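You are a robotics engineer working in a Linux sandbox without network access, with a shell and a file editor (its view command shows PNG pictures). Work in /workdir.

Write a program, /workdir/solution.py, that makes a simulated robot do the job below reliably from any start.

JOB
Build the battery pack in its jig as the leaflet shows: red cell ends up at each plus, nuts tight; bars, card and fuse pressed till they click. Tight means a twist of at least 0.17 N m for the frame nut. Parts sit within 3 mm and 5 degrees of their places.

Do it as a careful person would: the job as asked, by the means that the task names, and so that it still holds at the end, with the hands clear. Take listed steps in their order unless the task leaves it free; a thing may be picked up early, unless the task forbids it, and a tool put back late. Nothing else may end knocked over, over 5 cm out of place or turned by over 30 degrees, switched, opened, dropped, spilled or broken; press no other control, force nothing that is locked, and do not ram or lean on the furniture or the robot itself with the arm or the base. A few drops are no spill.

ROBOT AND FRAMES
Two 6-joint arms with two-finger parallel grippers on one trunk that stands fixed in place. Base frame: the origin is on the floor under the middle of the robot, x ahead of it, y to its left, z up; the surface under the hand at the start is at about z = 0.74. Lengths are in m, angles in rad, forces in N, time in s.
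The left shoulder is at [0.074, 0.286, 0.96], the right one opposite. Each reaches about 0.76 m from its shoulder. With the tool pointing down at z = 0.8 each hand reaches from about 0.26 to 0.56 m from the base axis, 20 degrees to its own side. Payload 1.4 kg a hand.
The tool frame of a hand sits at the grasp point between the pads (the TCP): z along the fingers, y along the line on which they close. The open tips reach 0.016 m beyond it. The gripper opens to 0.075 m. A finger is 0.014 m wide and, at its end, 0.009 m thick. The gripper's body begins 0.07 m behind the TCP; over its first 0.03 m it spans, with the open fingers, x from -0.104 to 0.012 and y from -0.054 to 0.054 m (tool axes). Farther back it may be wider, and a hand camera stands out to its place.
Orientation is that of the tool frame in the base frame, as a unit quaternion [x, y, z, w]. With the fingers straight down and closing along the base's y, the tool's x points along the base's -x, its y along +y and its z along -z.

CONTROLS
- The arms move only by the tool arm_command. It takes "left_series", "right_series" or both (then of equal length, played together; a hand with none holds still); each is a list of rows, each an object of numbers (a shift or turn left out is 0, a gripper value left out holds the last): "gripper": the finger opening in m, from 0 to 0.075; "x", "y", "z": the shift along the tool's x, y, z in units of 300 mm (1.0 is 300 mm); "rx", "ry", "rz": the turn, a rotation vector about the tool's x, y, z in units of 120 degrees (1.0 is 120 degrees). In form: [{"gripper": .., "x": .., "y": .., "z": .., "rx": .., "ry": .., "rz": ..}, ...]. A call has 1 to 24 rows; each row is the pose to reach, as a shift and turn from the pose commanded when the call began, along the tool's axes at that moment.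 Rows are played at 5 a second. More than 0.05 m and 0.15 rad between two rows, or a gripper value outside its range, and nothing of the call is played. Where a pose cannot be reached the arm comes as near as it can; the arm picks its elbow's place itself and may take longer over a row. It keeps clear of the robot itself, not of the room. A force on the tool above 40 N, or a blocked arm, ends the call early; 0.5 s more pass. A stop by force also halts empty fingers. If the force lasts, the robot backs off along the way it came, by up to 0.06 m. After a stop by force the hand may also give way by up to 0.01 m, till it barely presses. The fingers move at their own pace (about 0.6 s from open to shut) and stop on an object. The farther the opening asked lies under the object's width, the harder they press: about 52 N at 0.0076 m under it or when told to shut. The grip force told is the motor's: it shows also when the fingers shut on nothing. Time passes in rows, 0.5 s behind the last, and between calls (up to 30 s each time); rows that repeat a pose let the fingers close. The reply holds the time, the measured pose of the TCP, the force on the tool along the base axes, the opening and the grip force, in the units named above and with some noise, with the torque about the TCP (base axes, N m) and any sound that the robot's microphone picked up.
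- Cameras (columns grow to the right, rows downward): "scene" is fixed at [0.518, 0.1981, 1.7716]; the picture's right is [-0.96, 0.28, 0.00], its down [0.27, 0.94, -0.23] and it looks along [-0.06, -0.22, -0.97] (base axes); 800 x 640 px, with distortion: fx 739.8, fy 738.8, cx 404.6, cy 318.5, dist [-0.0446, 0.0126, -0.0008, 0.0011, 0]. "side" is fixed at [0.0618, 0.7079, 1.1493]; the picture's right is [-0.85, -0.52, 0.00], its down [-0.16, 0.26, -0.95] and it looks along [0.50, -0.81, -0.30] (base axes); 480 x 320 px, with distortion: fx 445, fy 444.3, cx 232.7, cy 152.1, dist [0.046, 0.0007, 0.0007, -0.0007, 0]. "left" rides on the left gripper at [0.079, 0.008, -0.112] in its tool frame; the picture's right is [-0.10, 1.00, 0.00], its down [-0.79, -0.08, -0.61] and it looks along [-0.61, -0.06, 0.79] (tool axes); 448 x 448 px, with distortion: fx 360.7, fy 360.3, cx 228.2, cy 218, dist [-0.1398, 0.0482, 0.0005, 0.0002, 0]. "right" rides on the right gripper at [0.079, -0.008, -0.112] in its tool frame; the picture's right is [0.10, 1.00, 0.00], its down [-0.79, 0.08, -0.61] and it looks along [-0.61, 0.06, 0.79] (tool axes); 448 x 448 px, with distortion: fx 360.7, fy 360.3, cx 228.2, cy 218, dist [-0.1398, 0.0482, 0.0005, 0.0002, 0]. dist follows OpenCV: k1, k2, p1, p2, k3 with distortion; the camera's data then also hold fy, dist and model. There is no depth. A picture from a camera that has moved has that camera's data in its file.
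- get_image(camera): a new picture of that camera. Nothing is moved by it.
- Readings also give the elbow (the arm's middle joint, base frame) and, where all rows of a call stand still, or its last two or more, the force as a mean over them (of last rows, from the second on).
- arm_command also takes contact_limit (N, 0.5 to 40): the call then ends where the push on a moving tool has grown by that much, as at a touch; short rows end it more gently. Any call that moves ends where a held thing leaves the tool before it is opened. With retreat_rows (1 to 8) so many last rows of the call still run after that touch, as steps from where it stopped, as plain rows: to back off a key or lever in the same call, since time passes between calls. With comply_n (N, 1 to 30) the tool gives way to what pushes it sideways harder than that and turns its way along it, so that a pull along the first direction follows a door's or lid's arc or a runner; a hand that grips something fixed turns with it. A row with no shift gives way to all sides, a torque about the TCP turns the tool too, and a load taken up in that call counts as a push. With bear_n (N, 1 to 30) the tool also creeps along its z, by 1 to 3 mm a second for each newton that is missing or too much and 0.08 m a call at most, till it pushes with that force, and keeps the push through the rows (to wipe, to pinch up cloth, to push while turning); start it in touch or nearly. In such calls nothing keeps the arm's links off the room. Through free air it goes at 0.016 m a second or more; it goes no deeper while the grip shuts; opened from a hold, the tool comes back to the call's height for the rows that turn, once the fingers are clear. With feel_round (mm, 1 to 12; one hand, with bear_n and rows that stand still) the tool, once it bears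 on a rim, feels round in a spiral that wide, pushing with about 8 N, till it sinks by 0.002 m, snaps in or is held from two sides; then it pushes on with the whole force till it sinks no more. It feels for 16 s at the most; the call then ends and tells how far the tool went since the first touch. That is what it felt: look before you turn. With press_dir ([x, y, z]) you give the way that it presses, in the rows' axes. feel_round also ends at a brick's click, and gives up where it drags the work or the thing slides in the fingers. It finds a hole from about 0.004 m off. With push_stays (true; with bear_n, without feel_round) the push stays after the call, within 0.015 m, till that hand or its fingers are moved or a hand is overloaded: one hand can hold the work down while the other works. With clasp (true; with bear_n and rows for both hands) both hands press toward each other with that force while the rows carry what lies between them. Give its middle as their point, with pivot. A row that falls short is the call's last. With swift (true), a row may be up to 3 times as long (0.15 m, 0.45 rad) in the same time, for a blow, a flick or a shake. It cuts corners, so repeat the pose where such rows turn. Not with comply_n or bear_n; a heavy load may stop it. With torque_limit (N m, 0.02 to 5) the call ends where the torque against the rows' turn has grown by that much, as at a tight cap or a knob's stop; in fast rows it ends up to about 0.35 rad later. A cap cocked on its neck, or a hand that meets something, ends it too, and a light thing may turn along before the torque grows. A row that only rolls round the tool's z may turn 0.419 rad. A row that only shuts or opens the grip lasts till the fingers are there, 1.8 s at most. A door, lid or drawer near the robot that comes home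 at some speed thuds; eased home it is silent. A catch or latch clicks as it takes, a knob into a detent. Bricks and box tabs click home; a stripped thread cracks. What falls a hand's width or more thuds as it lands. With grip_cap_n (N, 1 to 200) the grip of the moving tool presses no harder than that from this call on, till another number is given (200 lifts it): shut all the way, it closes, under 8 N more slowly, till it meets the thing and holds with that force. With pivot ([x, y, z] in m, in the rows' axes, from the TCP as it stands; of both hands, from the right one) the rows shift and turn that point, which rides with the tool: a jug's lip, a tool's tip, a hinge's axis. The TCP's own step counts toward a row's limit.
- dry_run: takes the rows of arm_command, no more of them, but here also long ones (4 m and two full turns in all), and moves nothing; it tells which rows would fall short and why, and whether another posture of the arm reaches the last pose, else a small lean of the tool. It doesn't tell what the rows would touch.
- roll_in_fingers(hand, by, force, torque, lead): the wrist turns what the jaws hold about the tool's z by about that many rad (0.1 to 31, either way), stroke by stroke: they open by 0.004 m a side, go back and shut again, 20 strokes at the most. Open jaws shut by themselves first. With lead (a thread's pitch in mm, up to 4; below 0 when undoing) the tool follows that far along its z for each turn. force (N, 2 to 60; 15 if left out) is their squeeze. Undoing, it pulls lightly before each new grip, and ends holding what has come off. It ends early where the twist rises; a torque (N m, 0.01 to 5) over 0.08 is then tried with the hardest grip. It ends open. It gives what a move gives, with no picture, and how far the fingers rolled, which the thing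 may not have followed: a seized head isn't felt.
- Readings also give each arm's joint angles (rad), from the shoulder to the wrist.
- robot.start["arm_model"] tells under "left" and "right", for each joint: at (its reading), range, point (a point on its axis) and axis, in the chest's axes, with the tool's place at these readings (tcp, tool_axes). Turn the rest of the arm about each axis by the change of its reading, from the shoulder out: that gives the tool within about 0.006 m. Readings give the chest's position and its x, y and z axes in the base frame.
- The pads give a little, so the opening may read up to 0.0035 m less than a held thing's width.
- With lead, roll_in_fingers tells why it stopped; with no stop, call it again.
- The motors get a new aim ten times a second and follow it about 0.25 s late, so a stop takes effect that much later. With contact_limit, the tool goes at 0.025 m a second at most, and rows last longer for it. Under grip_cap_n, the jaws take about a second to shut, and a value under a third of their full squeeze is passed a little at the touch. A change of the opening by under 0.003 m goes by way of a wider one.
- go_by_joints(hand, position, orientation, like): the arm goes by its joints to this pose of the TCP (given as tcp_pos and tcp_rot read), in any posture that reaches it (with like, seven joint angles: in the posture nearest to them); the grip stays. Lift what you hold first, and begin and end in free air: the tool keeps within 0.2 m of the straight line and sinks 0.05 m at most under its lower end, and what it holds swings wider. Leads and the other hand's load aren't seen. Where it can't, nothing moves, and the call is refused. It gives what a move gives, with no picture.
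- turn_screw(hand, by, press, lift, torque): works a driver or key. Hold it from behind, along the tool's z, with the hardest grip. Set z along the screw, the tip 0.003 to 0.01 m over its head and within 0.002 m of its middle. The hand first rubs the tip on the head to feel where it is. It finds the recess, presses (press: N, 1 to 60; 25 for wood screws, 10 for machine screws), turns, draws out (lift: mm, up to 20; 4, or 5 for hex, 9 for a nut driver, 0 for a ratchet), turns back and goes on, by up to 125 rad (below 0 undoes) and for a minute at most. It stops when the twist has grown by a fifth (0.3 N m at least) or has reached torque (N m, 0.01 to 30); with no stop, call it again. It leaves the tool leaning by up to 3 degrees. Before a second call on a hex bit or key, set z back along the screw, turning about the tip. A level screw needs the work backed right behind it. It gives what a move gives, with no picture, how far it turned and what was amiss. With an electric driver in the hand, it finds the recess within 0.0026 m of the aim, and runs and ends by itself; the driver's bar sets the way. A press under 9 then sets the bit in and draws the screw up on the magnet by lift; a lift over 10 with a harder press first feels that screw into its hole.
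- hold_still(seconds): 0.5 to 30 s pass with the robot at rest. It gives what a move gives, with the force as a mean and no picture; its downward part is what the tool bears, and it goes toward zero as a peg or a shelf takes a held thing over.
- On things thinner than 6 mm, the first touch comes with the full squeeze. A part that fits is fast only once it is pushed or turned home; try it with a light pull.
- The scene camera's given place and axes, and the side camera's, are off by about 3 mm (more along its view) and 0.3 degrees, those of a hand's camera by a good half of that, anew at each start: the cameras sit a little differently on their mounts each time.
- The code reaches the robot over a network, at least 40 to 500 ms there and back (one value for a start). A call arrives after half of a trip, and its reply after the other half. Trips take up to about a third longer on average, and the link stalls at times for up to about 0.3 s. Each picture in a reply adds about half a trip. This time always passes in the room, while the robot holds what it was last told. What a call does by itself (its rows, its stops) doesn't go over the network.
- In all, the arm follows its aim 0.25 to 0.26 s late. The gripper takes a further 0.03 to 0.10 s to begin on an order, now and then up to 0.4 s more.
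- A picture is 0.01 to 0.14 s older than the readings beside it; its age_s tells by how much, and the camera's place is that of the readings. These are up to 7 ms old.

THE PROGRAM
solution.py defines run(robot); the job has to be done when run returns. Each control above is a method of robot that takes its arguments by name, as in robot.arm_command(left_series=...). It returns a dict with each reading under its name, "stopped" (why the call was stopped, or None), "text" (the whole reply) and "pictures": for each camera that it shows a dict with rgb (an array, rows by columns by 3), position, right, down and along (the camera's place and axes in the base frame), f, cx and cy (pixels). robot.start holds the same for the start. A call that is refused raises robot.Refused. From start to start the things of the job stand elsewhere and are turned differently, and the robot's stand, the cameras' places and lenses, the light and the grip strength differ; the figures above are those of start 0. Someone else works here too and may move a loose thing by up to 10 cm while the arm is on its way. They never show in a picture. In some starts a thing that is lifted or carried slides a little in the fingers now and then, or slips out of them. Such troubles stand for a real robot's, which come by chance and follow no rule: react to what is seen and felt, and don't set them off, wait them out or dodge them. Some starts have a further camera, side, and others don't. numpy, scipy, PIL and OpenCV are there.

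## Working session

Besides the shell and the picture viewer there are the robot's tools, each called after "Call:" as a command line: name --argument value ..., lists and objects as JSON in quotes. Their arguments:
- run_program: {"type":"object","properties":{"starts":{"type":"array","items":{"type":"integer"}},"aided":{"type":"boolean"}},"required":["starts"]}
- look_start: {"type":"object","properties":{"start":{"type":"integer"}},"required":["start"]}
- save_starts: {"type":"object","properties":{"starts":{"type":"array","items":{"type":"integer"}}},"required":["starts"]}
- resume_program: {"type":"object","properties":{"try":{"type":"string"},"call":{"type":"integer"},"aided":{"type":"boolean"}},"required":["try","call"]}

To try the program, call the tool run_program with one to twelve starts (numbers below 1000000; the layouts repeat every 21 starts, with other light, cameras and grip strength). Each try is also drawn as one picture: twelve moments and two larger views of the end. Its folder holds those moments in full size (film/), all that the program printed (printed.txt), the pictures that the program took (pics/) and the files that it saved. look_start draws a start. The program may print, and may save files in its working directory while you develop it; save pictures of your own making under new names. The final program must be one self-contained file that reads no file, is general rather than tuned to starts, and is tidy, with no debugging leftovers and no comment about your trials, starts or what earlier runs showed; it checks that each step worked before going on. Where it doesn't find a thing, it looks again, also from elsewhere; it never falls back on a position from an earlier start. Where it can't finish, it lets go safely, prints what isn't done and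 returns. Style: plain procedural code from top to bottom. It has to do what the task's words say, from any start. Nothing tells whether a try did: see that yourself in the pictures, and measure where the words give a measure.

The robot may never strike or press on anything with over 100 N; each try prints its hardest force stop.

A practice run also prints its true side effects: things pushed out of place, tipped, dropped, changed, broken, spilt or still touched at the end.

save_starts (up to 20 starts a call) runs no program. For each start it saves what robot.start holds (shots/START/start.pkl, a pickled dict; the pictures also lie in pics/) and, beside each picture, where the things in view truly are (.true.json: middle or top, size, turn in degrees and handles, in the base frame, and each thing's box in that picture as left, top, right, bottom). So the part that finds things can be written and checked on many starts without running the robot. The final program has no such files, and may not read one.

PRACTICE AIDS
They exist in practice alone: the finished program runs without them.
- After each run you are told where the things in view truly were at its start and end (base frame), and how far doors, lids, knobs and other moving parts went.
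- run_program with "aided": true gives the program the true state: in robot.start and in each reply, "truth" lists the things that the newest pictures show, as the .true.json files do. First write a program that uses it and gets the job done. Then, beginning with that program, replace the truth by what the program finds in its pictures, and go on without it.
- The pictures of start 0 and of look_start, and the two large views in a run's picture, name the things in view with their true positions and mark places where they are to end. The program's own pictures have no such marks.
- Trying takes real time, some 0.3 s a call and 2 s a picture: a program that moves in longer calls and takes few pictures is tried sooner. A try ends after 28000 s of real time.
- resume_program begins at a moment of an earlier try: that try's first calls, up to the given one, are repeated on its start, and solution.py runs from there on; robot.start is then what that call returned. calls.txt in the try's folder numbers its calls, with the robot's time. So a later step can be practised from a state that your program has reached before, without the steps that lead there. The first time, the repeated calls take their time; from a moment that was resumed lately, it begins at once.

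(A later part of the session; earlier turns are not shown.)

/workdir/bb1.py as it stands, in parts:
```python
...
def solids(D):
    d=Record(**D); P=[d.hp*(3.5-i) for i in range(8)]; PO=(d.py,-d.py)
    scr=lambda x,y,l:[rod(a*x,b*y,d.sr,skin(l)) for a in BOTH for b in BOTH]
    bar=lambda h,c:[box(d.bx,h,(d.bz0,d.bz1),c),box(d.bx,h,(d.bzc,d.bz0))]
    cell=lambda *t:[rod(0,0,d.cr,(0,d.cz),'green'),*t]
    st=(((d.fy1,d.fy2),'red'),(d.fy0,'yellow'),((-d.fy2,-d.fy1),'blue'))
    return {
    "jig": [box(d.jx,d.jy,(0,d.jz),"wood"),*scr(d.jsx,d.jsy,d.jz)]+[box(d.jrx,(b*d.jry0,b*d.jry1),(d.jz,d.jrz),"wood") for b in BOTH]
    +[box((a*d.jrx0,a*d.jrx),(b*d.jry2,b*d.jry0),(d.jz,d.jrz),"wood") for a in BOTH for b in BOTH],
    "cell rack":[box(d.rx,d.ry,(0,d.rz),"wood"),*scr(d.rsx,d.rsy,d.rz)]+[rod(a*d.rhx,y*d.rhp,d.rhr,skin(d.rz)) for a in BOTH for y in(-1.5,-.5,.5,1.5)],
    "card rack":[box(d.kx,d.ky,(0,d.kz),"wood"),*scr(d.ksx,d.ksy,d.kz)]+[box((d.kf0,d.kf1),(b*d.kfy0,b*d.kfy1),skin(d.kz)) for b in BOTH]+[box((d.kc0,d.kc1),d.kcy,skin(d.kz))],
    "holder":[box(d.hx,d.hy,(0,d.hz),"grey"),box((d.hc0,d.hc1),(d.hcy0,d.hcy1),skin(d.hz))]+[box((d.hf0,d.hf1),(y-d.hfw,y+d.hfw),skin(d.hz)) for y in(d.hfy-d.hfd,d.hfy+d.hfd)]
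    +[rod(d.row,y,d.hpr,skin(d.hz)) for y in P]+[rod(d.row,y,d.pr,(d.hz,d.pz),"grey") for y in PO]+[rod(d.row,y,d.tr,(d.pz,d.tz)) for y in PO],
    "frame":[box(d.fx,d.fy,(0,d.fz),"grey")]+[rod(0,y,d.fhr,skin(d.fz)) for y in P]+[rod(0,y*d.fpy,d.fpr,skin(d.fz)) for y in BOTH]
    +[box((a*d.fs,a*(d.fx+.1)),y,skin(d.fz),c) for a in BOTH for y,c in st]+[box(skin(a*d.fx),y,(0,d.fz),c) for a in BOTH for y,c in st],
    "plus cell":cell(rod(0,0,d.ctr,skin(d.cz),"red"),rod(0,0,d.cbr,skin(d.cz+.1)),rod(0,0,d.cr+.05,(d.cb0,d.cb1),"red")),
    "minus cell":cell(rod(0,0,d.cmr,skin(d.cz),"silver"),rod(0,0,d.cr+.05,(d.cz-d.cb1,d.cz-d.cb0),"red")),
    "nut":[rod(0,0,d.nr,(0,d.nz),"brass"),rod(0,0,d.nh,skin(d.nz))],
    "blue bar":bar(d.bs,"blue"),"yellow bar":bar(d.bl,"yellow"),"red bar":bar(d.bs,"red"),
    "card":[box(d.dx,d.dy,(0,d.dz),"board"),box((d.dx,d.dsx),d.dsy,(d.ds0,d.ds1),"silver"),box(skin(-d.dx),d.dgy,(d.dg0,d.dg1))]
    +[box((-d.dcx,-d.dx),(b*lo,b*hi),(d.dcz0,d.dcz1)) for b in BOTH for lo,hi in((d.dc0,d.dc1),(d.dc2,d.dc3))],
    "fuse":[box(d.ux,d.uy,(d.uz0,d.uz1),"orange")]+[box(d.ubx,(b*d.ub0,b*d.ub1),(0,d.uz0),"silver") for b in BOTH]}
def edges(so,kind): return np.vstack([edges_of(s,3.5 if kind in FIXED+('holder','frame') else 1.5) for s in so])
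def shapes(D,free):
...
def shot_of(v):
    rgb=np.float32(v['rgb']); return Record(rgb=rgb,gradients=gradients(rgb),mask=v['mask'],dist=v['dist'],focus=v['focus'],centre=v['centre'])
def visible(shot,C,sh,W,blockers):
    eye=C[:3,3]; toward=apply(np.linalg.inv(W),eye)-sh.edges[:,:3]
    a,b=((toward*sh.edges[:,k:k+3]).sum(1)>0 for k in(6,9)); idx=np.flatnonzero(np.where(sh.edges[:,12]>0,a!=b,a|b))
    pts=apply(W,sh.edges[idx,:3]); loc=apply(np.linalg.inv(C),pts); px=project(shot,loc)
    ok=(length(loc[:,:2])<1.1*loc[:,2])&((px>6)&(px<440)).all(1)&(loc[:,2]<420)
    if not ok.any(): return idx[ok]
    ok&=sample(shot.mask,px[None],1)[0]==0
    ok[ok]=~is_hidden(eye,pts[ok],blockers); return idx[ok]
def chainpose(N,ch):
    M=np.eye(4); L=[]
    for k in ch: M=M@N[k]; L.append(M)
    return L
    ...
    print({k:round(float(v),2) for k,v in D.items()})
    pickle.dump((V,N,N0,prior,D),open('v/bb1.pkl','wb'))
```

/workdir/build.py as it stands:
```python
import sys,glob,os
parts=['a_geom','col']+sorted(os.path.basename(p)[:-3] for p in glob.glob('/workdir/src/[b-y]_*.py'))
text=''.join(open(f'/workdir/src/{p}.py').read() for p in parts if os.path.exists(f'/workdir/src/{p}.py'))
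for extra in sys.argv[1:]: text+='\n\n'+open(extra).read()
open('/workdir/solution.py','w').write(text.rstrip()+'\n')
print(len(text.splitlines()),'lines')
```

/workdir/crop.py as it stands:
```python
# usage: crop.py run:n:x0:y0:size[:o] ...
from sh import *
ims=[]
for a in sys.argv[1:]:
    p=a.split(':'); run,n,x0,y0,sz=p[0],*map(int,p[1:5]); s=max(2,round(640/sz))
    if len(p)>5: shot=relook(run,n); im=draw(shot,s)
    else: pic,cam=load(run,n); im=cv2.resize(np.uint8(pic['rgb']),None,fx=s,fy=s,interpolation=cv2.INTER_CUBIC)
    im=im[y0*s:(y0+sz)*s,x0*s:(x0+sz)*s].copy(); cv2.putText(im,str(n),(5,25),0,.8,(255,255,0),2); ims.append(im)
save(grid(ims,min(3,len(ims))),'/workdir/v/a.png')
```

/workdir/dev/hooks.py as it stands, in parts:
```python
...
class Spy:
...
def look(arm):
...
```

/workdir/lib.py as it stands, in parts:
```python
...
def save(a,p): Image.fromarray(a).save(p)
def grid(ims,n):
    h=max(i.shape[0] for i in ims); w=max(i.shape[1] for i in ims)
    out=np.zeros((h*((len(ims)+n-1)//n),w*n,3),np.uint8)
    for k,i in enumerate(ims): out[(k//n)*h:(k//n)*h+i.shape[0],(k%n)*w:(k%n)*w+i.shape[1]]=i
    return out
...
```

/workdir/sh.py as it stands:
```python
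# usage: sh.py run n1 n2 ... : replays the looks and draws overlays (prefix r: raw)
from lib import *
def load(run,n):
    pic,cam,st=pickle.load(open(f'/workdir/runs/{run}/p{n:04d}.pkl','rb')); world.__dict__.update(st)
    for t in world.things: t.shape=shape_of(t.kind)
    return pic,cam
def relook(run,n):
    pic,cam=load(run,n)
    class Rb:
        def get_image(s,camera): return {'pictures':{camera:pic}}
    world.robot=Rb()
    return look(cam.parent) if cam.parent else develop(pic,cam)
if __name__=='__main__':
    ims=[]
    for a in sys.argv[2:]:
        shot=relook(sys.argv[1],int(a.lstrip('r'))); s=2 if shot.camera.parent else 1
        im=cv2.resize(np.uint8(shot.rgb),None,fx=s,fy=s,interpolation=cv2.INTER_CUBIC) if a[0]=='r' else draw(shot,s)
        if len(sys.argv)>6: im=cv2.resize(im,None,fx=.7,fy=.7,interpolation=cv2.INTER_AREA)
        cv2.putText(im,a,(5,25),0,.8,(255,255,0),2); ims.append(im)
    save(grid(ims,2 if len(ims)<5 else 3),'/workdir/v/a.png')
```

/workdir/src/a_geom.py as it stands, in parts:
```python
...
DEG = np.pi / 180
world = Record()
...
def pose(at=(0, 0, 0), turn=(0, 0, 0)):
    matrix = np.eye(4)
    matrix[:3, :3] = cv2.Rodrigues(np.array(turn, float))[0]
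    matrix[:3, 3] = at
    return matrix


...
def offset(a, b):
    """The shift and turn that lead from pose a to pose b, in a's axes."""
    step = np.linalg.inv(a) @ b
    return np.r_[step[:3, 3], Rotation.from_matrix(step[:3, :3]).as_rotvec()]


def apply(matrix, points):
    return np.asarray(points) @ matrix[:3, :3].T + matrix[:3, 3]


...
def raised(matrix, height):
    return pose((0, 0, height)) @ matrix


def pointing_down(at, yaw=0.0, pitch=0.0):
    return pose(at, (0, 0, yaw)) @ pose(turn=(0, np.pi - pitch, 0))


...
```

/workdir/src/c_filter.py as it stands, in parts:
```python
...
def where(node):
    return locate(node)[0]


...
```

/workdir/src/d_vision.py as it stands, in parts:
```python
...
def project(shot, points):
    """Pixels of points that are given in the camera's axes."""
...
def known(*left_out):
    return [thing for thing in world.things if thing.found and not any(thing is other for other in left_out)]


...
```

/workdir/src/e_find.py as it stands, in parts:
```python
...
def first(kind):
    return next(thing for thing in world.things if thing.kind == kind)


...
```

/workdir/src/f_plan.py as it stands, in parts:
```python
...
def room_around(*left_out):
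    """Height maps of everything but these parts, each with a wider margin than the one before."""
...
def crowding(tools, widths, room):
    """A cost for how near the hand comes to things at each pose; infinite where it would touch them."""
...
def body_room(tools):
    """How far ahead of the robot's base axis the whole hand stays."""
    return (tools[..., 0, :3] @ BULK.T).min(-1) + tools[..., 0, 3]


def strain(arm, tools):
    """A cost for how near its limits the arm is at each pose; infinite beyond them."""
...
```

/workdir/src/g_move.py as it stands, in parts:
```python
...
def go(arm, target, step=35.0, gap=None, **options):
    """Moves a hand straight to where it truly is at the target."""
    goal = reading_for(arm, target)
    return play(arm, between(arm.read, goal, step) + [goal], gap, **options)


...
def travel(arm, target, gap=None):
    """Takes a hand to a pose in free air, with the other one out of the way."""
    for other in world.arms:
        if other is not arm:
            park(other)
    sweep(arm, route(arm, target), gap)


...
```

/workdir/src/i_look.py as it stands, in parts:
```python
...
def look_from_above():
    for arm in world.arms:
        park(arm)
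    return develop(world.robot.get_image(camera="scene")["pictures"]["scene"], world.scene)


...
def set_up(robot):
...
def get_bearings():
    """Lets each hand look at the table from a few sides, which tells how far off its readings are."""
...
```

```bash
cd /workdir; export OMP_NUM_THREADS=1; cat > bb2.py <<'E'
from bb1 import *
V,N,N0,prior,D=pickle.load(open('v/bb1.pkl','rb'))
def six(M): return offset(np.eye(4),M)*[1,1,1,57.3,57.3,57.3]
if len(sys.argv)==1:
  for v in V:
    for kind,ch,use in v['items']:
        if len(ch)==3 and use: N.setdefault('seen',{})[ch[2]]=N.get('seen',{}).get(ch[2],0)+1
  for k,c in N['seen'].items(): print(k,c,six(N[k]))
  for k in N:
    if k[0]=='holder' and k[2]=='base' or k[0]=='jig': print(k,six(N[k]))
  for k in N:
    if k[0] in('plus cell','minus cell','card','fuse') and k[-1]==0: print(k,six(np.linalg.inv(N[[q for q in N if q[0]==('cell rack' if 'cell' in k[0] else 'card rack') and q[1]==k[1]][0]])@N[k]))
else:
    sh=shapes(D,[]); ims=[]
    for a in sys.argv[1:]:
        run,n,x0,y0,sz=a.split(':'); n,x0,y0,sz=map(int,(n,x0,y0,sz)); s=max(2,round(640/sz))
        v=[v for v in V if v['run']==run and v['n']==n][0]; shot=shot_of(v); C=N[v['ck']]
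        im=cv2.resize(v['rgb'],None,fx=s,fy=s,interpolation=cv2.INTER_CUBIC)
        bl=[(sh[k],chainpose(N,ch)[-1]) for k,ch,_ in v['items']]
        for shp,W in bl:
            idx=visible(shot,C,shp,W,bl)
            for p in project(shot,apply(np.linalg.inv(C)@W,shp.edges[idx,:3])): cv2.circle(im,tuple(np.round(((p+.5)*s-.5)*16).astype(int)),14,(255,0,255),-1,cv2.LINE_AA,4)
        im=im[y0*s:(y0+sz)*s,x0*s:(x0+sz)*s].copy(); cv2.putText(im,str(n),(5,25),0,.8,(255,255,0),2); ims.append(im)
    save(grid(ims,min(3,len(ims))),'/workdir/v/a.png')
E
python bb2.py; R=014_start9; python bb2.py $R:297:140:100:160 $R:390:140:10:200 $R:401:140:100:200 $R:277:140:100:160 $R:450:120:40:220 $R:452:0:0:320
```

```text
('plus cell', '014_start9', 10, 2) 25 [ 14.01  78.66   4.43   0.34  -0.65 -13.81]
('plus cell', '014_start9', 8, 2) 20 [ 12.69  55.75   4.49  -0.2    0.25 -59.8 ]
('plus cell', '014_start9', 9, 2) 22 [ 13.73 -11.14   4.49  -0.19  -0.59  15.  ]
('plus cell', '014_start9', 7, 2) 14 [ 13.81 -33.74   4.5   -0.77  -0.89  75.11]
('minus cell', '014_start9', 14, 2) 15 [13.88 36.4   3.43  0.24 -0.56 59.54]
('minus cell', '014_start9', 12, 2) 11 [13.53 11.2   4.36 -0.21 -0.54 60.25]
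('minus cell', '014_start9', 13, 2) 8 [ 13.7  -54.67   4.56   0.29  -0.95  75.62]
('minus cell', '014_start9', 11, 2) 6 [ 13.53 -78.53   4.75   0.32  -0.13 -59.75]
('frame', '014_start9', 4, 2) 27 [13.57  0.34 62.68  0.14  0.21  0.07]
('nut', '014_start9', 18, 2) 7 [  13.31  107.61   75.31   -0.88   -1.03 -112.81]
('blue bar', '014_start9', 15, 2) 11 [ 13.92 -66.71  73.6    0.22  -0.54  -0.4 ]
('yellow bar', '014_start9', 5, 4) 5 [ 13.89   1.18  75.78  -0.5    1.3  179.78]
('red bar', '014_start9', 16, 2) 8 [13.86 67.57 70.24 -0.02  0.25 -0.25]
('yellow bar', '014_start9', 5, 5) 3 [  -4.67    0.03   73.82    0.3     0.13 -179.47]
('plus cell', '014_start2', 9, 2) 14 [ 13.64  78.25   7.31   0.53  -0.39 -44.42]
('plus cell', '014_start2', 10, 2) 10 [ 12.49  56.11   4.31  -0.35   0.12 -29.92]
('plus cell', '014_start2', 7, 2) 7 [ 13.82 -10.8    4.57  -0.86  -0.54  15.43]
('plus cell', '014_start2', 8, 2) 5 [ 13.7  -34.02   4.75  -1.44   0.18  75.05]
('minus cell', '014_start2', 12, 2) 1 [13.31 33.9   4.98 -0.02  0.11 45.06]
('plus cell', '014_start10', 10, 2) 13 [12.01 78.15  4.79 -0.31  0.47  0.51]
('plus cell', '014_start10', 9, 2) 10 [13.75 62.24  3.2  -0.13 -0.14 59.69]
('plus cell', '014_start10', 7, 2) 7 [ 12.04 -10.93   4.12   0.21   1.19 -15.38]
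('plus cell', '014_start10', 8, 2) 3 [ 13.81 -30.26   5.94  -0.54  -0.56  75.95]
('minus cell', '014_start10', 14, 2) 1 [13.02 32.08 24.05 -0.1   0.22 75.12]
('plus cell', '011_start2', 9, 2) 5 [12.22 78.69  4.18  0.04  0.55 15.07]
('plus cell', '011_start2', 10, 2) 1 [11.41 58.35  6.47  0.35  0.36 -0.1 ]
('jig', '014_start9', 0, 0) [373.91  55.55 740.    -0.    -0.    -0.1 ]
('holder', '014_start9', 'base') [373.6   55.5  751.37  -0.02   0.06   0.12]
('jig', '014_start2', 0, 0) [370.44  82.36 740.     0.    -0.     0.31]
('holder', '014_start2', 'base') [369.82  79.37 754.86  -0.85   0.15   0.27]
('jig', '014_start10', 0, 0) [366.36 -48.09 740.02  -0.     0.     0.45]
('holder', '014_start10', 'base') [366.14 -45.12 755.53   0.82   0.04   0.32]
('jig', '011_start2', 0, 0) [370.41  81.46 740.01   0.    -0.     0.39]
('holder', '011_start2', 'base') [369.72  80.65 751.42  -0.06   0.     0.38]
('card', '014_start9', 6, 0) [-25.46  -0.1    3.65   0.05   3.4    0.  ]
('plus cell', '014_start9', 7, 0) [ 85.46 -66.98   0.01  -0.     0.     0.12]
('plus cell', '014_start9', 8, 0) [ 10.05 112.2    0.01  -0.     0.     0.12]
('plus cell', '014_start9', 9, 0) [ 26.84 -24.25   4.21   0.62   0.52   0.1 ]
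('plus cell', '014_start9', 10, 0) [-197.07  -52.74    0.03   -0.      0.      0.12]
('minus cell', '014_start9', 11, 0) [27.72 75.3   3.97  0.05 -0.21  0.09]
('minus cell', '014_start9', 12, 0) [-27.73  24.92   3.98  -0.2    0.03   0.09]
('minus cell', '014_start9', 13, 0) [ 27.16 -75.15   4.09  -0.1    0.26   0.1 ]
('minus cell', '014_start9', 14, 0) [-27.62 -25.52   3.94  -0.71   0.1    0.09]
('fuse', '014_start9', 17, 0) [-148.25   48.98    4.34  -56.3    76.4    56.95]
('card', '014_start2', 6, 0) [-29.29   1.27   3.7    0.25   6.85   0.17]
('plus cell', '014_start2', 7, 0) [27.06 25.89  4.17  0.55  0.25  0.12]
('plus cell', '014_start2', 8, 0) [104.12 -59.32   0.    -0.     0.    -0.19]
('plus cell', '014_start2', 9, 0) [-28.33 139.8    0.    -0.     0.    -0.19]
('plus cell', '014_start2', 10, 0) [-166.94  -76.66    0.01   -0.      0.     -0.19]
('minus cell', '014_start2', 11, 0) [27.6  75.28  4.04  0.   -0.32  0.11]
('minus cell', '014_start2', 12, 0) [-27.66  24.51   3.96  -0.73  -0.     0.12]
('minus cell', '014_start2', 13, 0) [ 28.28 -76.58   0.01  -0.     0.    -0.19]
('minus cell', '014_start2', 14, 0) [ 28.79 -77.13   3.88  -1.72  -1.2    0.11]
('fuse', '014_start2', 17, 0) [ -77.88  -10.39    4.36  122.64    8.77 -123.46]
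('card', '014_start10', 6, 0) [-28.69   0.66   5.15   0.45   6.03  -1.24]
('plus cell', '014_start10', 7, 0) [ 84.   -37.23  -0.01   0.     0.    -0.45]
('plus cell', '014_start10', 8, 0) [77.23 23.66 -0.01  0.    0.   -0.44]
('plus cell', '014_start10', 9, 0) [-91.15  54.19  -0.     0.     0.    -0.44]
('plus cell', '014_start10', 10, 0) [-118.3   -67.14   -0.01    0.     -0.     -0.44]
('minus cell', '014_start10', 11, 0) [27.72 75.44  3.6   0.31 -0.3  -0.04]
('minus cell', '014_start10', 12, 0) [ 28.03 -75.21   4.21  -0.27  -0.96  -0.04]
('minus cell', '014_start10', 13, 0) [-27.27  25.14   3.85  -0.07  -0.36  -0.04]
('minus cell', '014_start10', 14, 0) [-27.55 -25.06   3.92  -0.14   0.08  -0.04]
('fuse', '014_start10', 17, 0) [-105.4    33.59    4.09  121.12   11.28 -122.49]
('card', '011_start2', 6, 0) [-27.18   1.28   3.95   0.45   2.76   0.82]
('plus cell', '011_start2', 7, 0) [26.16 25.26  3.93 -0.11  1.06  0.01]
('plus cell', '011_start2', 8, 0) [104.15 -58.97   0.    -0.    -0.    -0.3 ]
('plus cell', '011_start2', 9, 0) [-28.33 139.79   0.    -0.    -0.    -0.3 ]
('plus cell', '011_start2', 10, 0) [-166.93  -76.54    0.01   -0.     -0.     -0.3 ]
('minus cell', '011_start2', 11, 0) [27.42 75.06  3.87 -0.29 -0.09  0.  ]
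('minus cell', '011_start2', 12, 0) [-27.63  24.55   3.89  -0.61   0.03   0.01]
('minus cell', '011_start2', 13, 0) [ 28.18 -76.41   0.01  -0.    -0.    -0.3 ]
('minus cell', '011_start2', 14, 0) [ 28.23 -76.34   4.2   -1.64  -1.05  -0.  ]
('fuse', '011_start2', 17, 0) [ -77.91  -10.39    4.31  122.48    8.64 -123.69]
```

View /workdir/v/a.png

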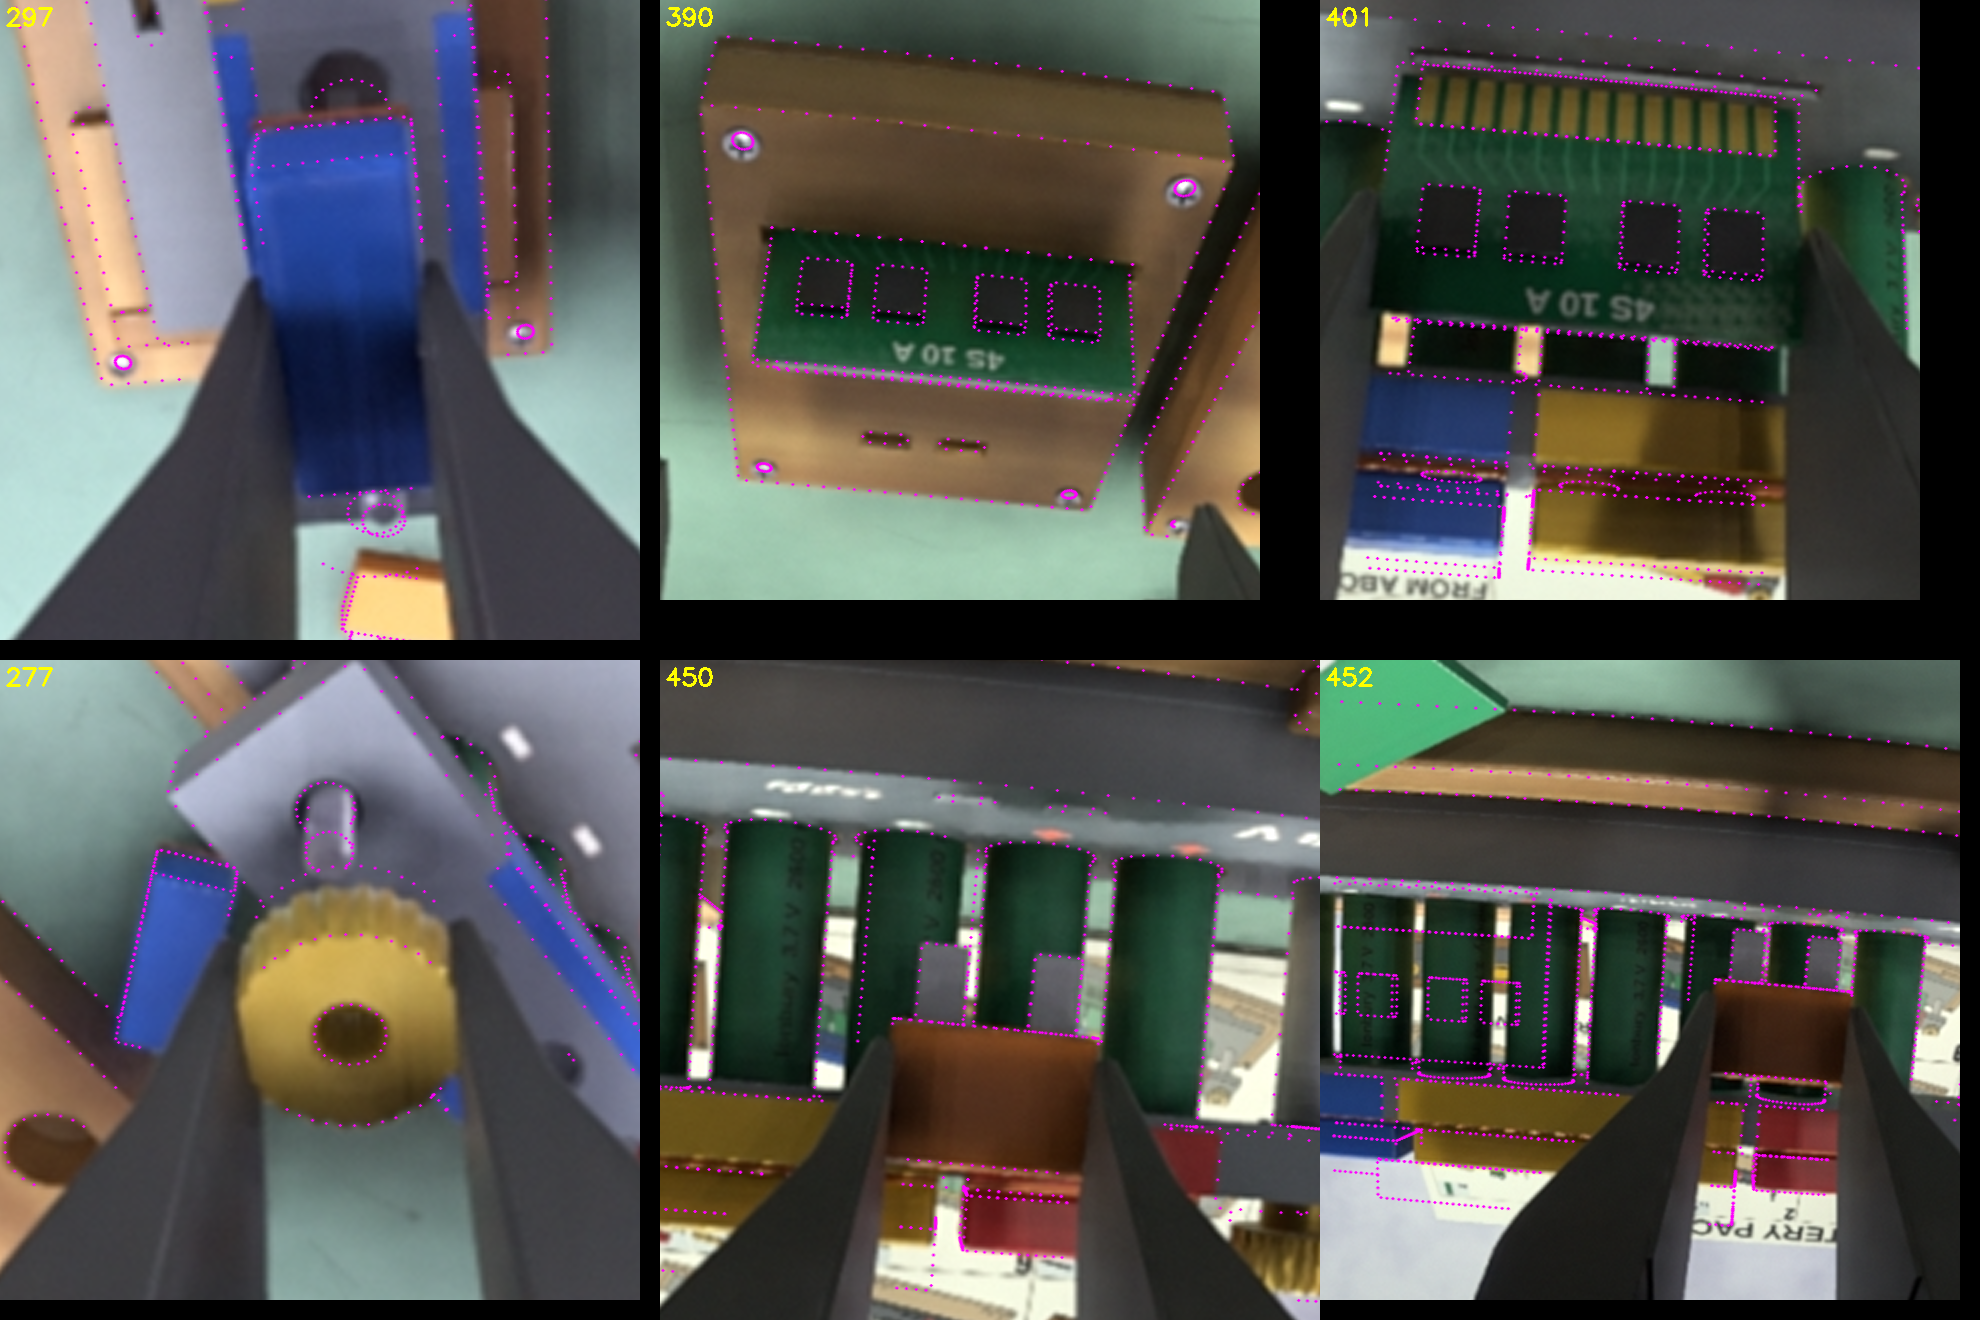

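```bash
cd /workdir; cat > dev/side.py <<'E'
def run(robot):
    robot=Spy(robot)
    set_up(robot); get_bearings()
    room=room_around()
    for thing in [t for t in known() if t.kind in('red bar','yellow bar','nut','card','fuse','blue bar')]+[first('plus cell'),first('minus cell')]:
        mid=apply(where(thing),thing.shape.middle); got=[]
        cands=[(yaw,p) for p in(60,50,40,30,20) for yaw in range(-180,180,15)]
        tools=np.array([pointing_down(mid,y*DEG,p*DEG)@pose((-28,0,-22)) for y,p in cands])
        cr=crowding(tools,np.full(len(tools),69),room)
        for arm in world.arms:
            c=cr+strain(arm,tools)+strain(arm,raised(tools,40))+np.array([(60-p)/6 for y,p in cands])+100*(body_room(tools)<190)
            for k in np.argsort(c):
                if c[k]<12 and all(abs(cands[k][0]-y)>=45 for y,_,_ in got) and len(got)<3: got.append((cands[k][0],arm,tools[k]))
        for y,arm,tool in got:
            print('VIEW',thing.kind,y,arm.name,round(np.arctan2(-tool[2,0],-tool[2,2])/DEG))
            try:
                travel(arm,raised(tool,40),75); go(arm,tool); look(arm); go(arm,raised(tool,40))
            except Exception as e: print(e)
    look_from_above()
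E
python build.py dev/hooks.py dev/side.py
```

```text
1590 lines
```

Call:
run_program --starts '[9,2]'

```text
start 9: the program ran to its end; ended at 260 s after 135 calls; force stops 0; side effects: none; picture: runs/015_start9/film.png
truly, at the start (base frame, m): 
truly, at the end (base frame, m): 
1.2 -0.4 0.1 0.3] 
  106 t206 arm_ l n3 d[1.2 -1.1 43.4] got[0.7 -0.9 43.2] F[1.4 -1.4 -2.0] gap75.1  
VIEW nut -15 left 60
  107 t208 arm_ l n8 d[1.2 7.0 0.2] got[0.9 6.8 1.0] F[0.7 -0.8 0.3] gap75.1  
  108 t209 arm_ l n3 d[-0.2 0.4 -41.6] got[1.9 1.2 -39.7] F[-0.4 -1.1 -1.1] gap75.1  
  109 look l hand [1.1 -0.3 0.7 -0.1 0.1 -0.1] 
  110 t211 arm_ l n3 d[-1.9 -0.4 40.0] got[-3.0 -0.4 40.0] F[0.0 0.4 -3.4] gap75.1  
VIEW plus cell -15 left 60
  111 t214 arm_ l n14 d[211.7 -381.2 31.7] got[209.7 -383.0 31.9] F[-5.5 5.0 -0.2] gap75.1  
  112 t216 arm_ l n3 d[1.7 1.0 -41.1] got[1.0 2.6 -41.0] F[-0.6 -0.2 1.1] gap75.1  
  113 look l hand [0.2 -1.2 0.2 -0.1 -0.0 -0.0] 
  114 t217 arm_ l n3 d[1.1 0.3 40.6] got[2.0 -1.8 36.5] F[0.4 0.3 -1.3] gap75.1  
VIEW plus cell 60 right 60
  115 t222 arm_ l n24 d[-362.1 669.6 123.1] got[-365.4 669.6 123.4] F[1.1 2.3 1.2] gap75.1  
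  116 t224 arm_ l n3 d[-53.4 -14.2 7.6] got[-54.3 -14.2 7.0] F[2.1 2.4 0.1] gap75.1  
  117 t228 arm_ r n18 d[418.6 384.9 -140.1] got[419.3 384.0 -140.4] F[-3.9 -0.5 1.1] gap75.1  
  118 t229 arm_ r n3 d[-0.9 0.8 -40.2] got[0.3 1.2 -40.4] F[-0.1 -0.2 1.1] gap75.1  
  119 look r hand [0.3 1.3 -0.5 0.0 0.2 0.0] plus cell!! 0.43/0.69
  120 t231 arm_ r n3 d[0.4 -0.5 40.8] got[-0.7 -0.4 38.3] F[-1.6 -0.2 -1.3] gap75.1  
VIEW minus cell -30 left 60
  121 t235 arm_ r n19 d[-418.7 -383.9 141.8] got[-418.7 -385.4 143.0] F[-0.2 -1.0 -0.9] gap75.1  
  122 t240 arm_ l n21 d[363.2 -511.3 -127.2] got[358.8 -515.8 -121.7] F[-0.6 0.9 1.7] gap75.1  
  123 t241 arm_ l n3 d[4.2 4.1 -46.1] got[5.0 3.8 -46.1] F[-1.0 -0.7 0.8] gap75.1  
  124 look l hand [0.6 -0.3 0.2 0.0 0.0 0.0] 
  125 t243 arm_ l n3 d[-0.3 0.9 41.3] got[-1.4 1.7 38.6] F[-0.1 -0.1 -1.5] gap75.1  
VIEW minus cell -90 left 60
  126 t245 arm_ l n10 d[7.1 1.1 1.6] got[9.4 2.0 3.9] F[-5.0 0.6 -0.1] gap75.1  
  127 t246 arm_ l n3 d[-2.9 -1.4 -42.8] got[-3.9 -1.1 -44.8] F[-4.2 0.6 1.0] gap75.1  
  128 look l hand [0.1 -0.1 -1.1 -0.2 -0.0 0.1] blue bar!! 0.58/0.33
  129 t248 arm_ l n3 d[1.0 -1.1 42.1] got[0.7 -0.5 40.1] F[0.1 -0.5 -1.9] gap75.1  
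VIEW minus cell 15 left 40
  130 t252 arm_ l n19 d[3.8 -3.5 3.4] got[1.9 -6.1 8.4] F[0.2 0.0 0.6] gap75.1  
  131 t254 arm_ l n3 d[1.8 2.7 -45.4] got[2.3 1.7 -46.1] F[-0.6 0.4 1.0] gap75.1  
  132 look l hand [-0.4 0.1 -0.0 -0.0 -0.0 -0.3] 
  133 t255 arm_ l n3 d[-0.7 1.5 41.1] got[-0.7 2.1 35.6] F[-0.3 1.1 -1.6] gap75.1  
  134 t260 arm_ l n20 d[-368.3 513.0 132.6] got[-368.4 513.8 138.3] F[1.4 2.3 0.3] gap75.1

start 2: the program ran to its end; ended at 285 s after 136 calls; force stops 0; side effects: none; picture: runs/015_start2/film.png
truly, at the start (base frame, m): 
truly, at the end (base frame, m): 
113 look l hand [0.9 -0.6 -0.5 0.1 0.3 0.2] minus cell 0.85/0.90[-2.1 -5.0 -0.1 -0.2 0.2 0.0] minus cell 0.90/0.91[0.0 0.5 0.0 0.1 -0.2 -0.0] fuse!! 0.29/0.00
  114 t246 arm_ l n3 d[0.2 0.8 41.8] got[-1.3 0.4 37.6] F[-0.1 0.6 -0.8] gap74.7  
VIEW plus cell -90 left 60
  115 t249 arm_ l n11 d[5.2 3.5 3.2] got[3.7 5.2 8.4] F[0.1 0.1 1.1] gap74.7  
  116 t250 arm_ l n3 d[1.1 -1.9 -46.6] got[1.0 -5.8 -39.4] F[-3.3 1.4 4.9] gap74.7  
  117 look l hand [-2.3 1.1 0.3 0.2 -0.4 0.7] minus cell 0.56/0.97[2.5 -0.7 0.0 -0.2 -0.0 0.0] minus cell 0.81/0.84[2.3 -6.1 0.1 0.8 0.8 0.0] minus cell 0.47/0.80[-4.4 0.2 0.0 0.0 -0.0 -0.0]
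  118 t251 arm_ l n2 d[-1.0 5.6 31.4] got[-1.4 9.3 18.1] F[-0.3 0.4 -1.4] gap74.7  
VIEW plus cell 30 left 60
  119 t256 arm_ l n23 d[-5.1 -11.2 20.5] got[-5.7 -5.9 42.8] F[-1.9 1.5 0.8] gap74.7   left hand out of reach, approached as far as the arm can: row 17 (row 17: the arm can't take that pose from this posture; short by 0.005 m and 0.07 rad)
  120 t257 arm_ l n5 d[0.9 -6.7 -62.4] got[-0.3 -3.5 -62.8] F[2.3 -2.1 -1.3] gap74.7  
  121 look l hand [-0.5 1.3 0.8 -0.1 0.1 0.0] minus cell 0.86/0.83[-0.3 5.5 0.0 -0.4 -0.2 -0.0]
  122 t259 arm_ l n3 d[1.0 -3.9 40.9] got[2.0 -6.3 40.4] F[-1.1 2.1 -0.5] gap74.7  
VIEW minus cell -30 left 60
  123 t262 arm_ l n12 d[3.2 57.5 -6.5] got[2.2 59.1 -5.5] F[-0.1 -0.4 1.4] gap74.7  
  124 t264 arm_ l n3 d[0.6 -1.4 -42.0] got[-0.9 -1.1 -43.9] F[0.4 -0.3 1.0] gap74.7  
  125 look l hand [1.2 -0.6 0.1 0.3 0.0 0.0] minus cell 0.84/0.84[-0.7 -0.5 -0.1 0.1 -0.2 0.0]
  126 t265 arm_ l n3 d[2.4 0.3 43.7] got[3.9 1.8 40.3] F[-0.7 -0.2 -0.8] gap74.7  
VIEW minus cell -90 left 60
  127 t268 arm_ l n11 d[2.2 1.3 2.5] got[1.8 0.4 5.9] F[2.9 -1.2 -0.1] gap74.7  
  128 t270 arm_ l n3 d[0.2 0.8 -44.8] got[0.7 3.0 -44.7] F[-4.2 -0.1 0.3] gap74.7  
  129 look l hand [-1.0 -0.8 0.2 0.1 -0.1 0.1] card!! 0.41/0.16 plus cell!! 0.30/0.82 minus cell 0.84/0.89[-1.2 1.2 -0.4 -0.0 0.2 0.0]
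  130 t272 arm_ l n3 d[0.3 -1.4 39.7] got[3.7 -1.9 35.6] F[-2.2 0.4 -0.6] gap74.7  
VIEW minus cell 30 left 60
  131 t277 arm_ l n23 d[-8.9 -8.1 9.1] got[-12.2 -10.8 12.8] F[0.0 0.3 0.5] gap74.7  
  132 t278 arm_ l n3 d[3.1 2.1 -44.3] got[3.7 0.8 -41.4] F[-0.3 0.1 0.6] gap74.7  
  133 look l hand [0.1 -0.3 -0.6 0.1 0.0 -0.0] minus cell 0.98/0.79[-0.0 -0.7 0.1 -0.1 0.0 0.0]
  134 t280 arm_ l n3 d[-0.2 2.5 37.4] got[-0.7 5.3 33.3] F[-1.0 0.5 -0.3] gap74.7  
  135 t285 arm_ l n20 d[-349.2 498.9 126.3] got[-350.2 499.4 127.1] F[1.1 1.5 -0.1] gap74.7
```

```bash
cd /workdir; export OMP_NUM_THREADS=1; for r in 015_start9 015_start2; do awk '/^VIEW/{v=$0} / look /{print $1, v}' runs/$r/printed.txt | tr '\n' ';'; echo; done
```

```text
5 ;7 ;9 ;12 ;14 ;16 ;21 VIEW yellow bar -45 left 60;25 VIEW yellow bar -90 left 60;31 VIEW yellow bar 0 right 60;37 VIEW card -45 left 60;43 VIEW card 30 right 60;47 VIEW card 75 right 40;52 VIEW blue bar 0 left 60;56 VIEW blue bar -45 left 50;60 VIEW blue bar -90 left 50;64 VIEW red bar -45 left 60;68 VIEW red bar 15 left 60;72 VIEW red bar 60 left 50;76 VIEW fuse -60 left 50;80 VIEW fuse -15 left 50;84 VIEW fuse -120 left 50;88 VIEW nut -75 left 60;93 VIEW nut 45 left 50;97 VIEW nut -30 left 30;101 VIEW nut -60 left 60;105 VIEW nut 30 left 60;109 VIEW nut -15 left 60;113 VIEW plus cell -15 left 60;119 VIEW plus cell 60 right 60;124 VIEW minus cell -30 left 60;128 VIEW minus cell -90 left 60;132 VIEW minus cell 15 left 40;
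5 ;7 ;9 ;12 ;14 ;16 ;21 VIEW yellow bar -15 left 60;27 VIEW yellow bar 45 right 60;33 VIEW card -15 left 60;39 VIEW card 30 right 60;43 VIEW card 75 right 30;48 VIEW blue bar -60 left 60;52 VIEW blue bar -135 left 50;57 VIEW blue bar 0 left 20;61 VIEW red bar -60 left 60;65 VIEW red bar 45 left 60;69 VIEW red bar -15 left 50;74 VIEW fuse 30 right 60;78 VIEW fuse -15 right 60;82 VIEW fuse 90 right 60;87 VIEW nut -60 left 60;92 VIEW nut 60 left 60;97 VIEW nut -105 left 30;101 VIEW nut -45 left 60;105 VIEW nut 45 left 60;109 VIEW nut 0 left 60;113 VIEW plus cell -30 left 60;117 VIEW plus cell -90 left 60;121 VIEW plus cell 30 left 60;125 VIEW minus cell -30 left 60;129 VIEW minus cell -90 left 60;133 VIEW minus cell 30 left 60;
```

```bash
cd /workdir; export OMP_NUM_THREADS=1; R=015_start9; python crop.py $R:21:100:40:240 $R:52:140:60:160 $R:68:140:60:160 $R:88:160:80:120 $R:101:160:80:120 $R:47:130:40:200
```

```text
(no output)
```

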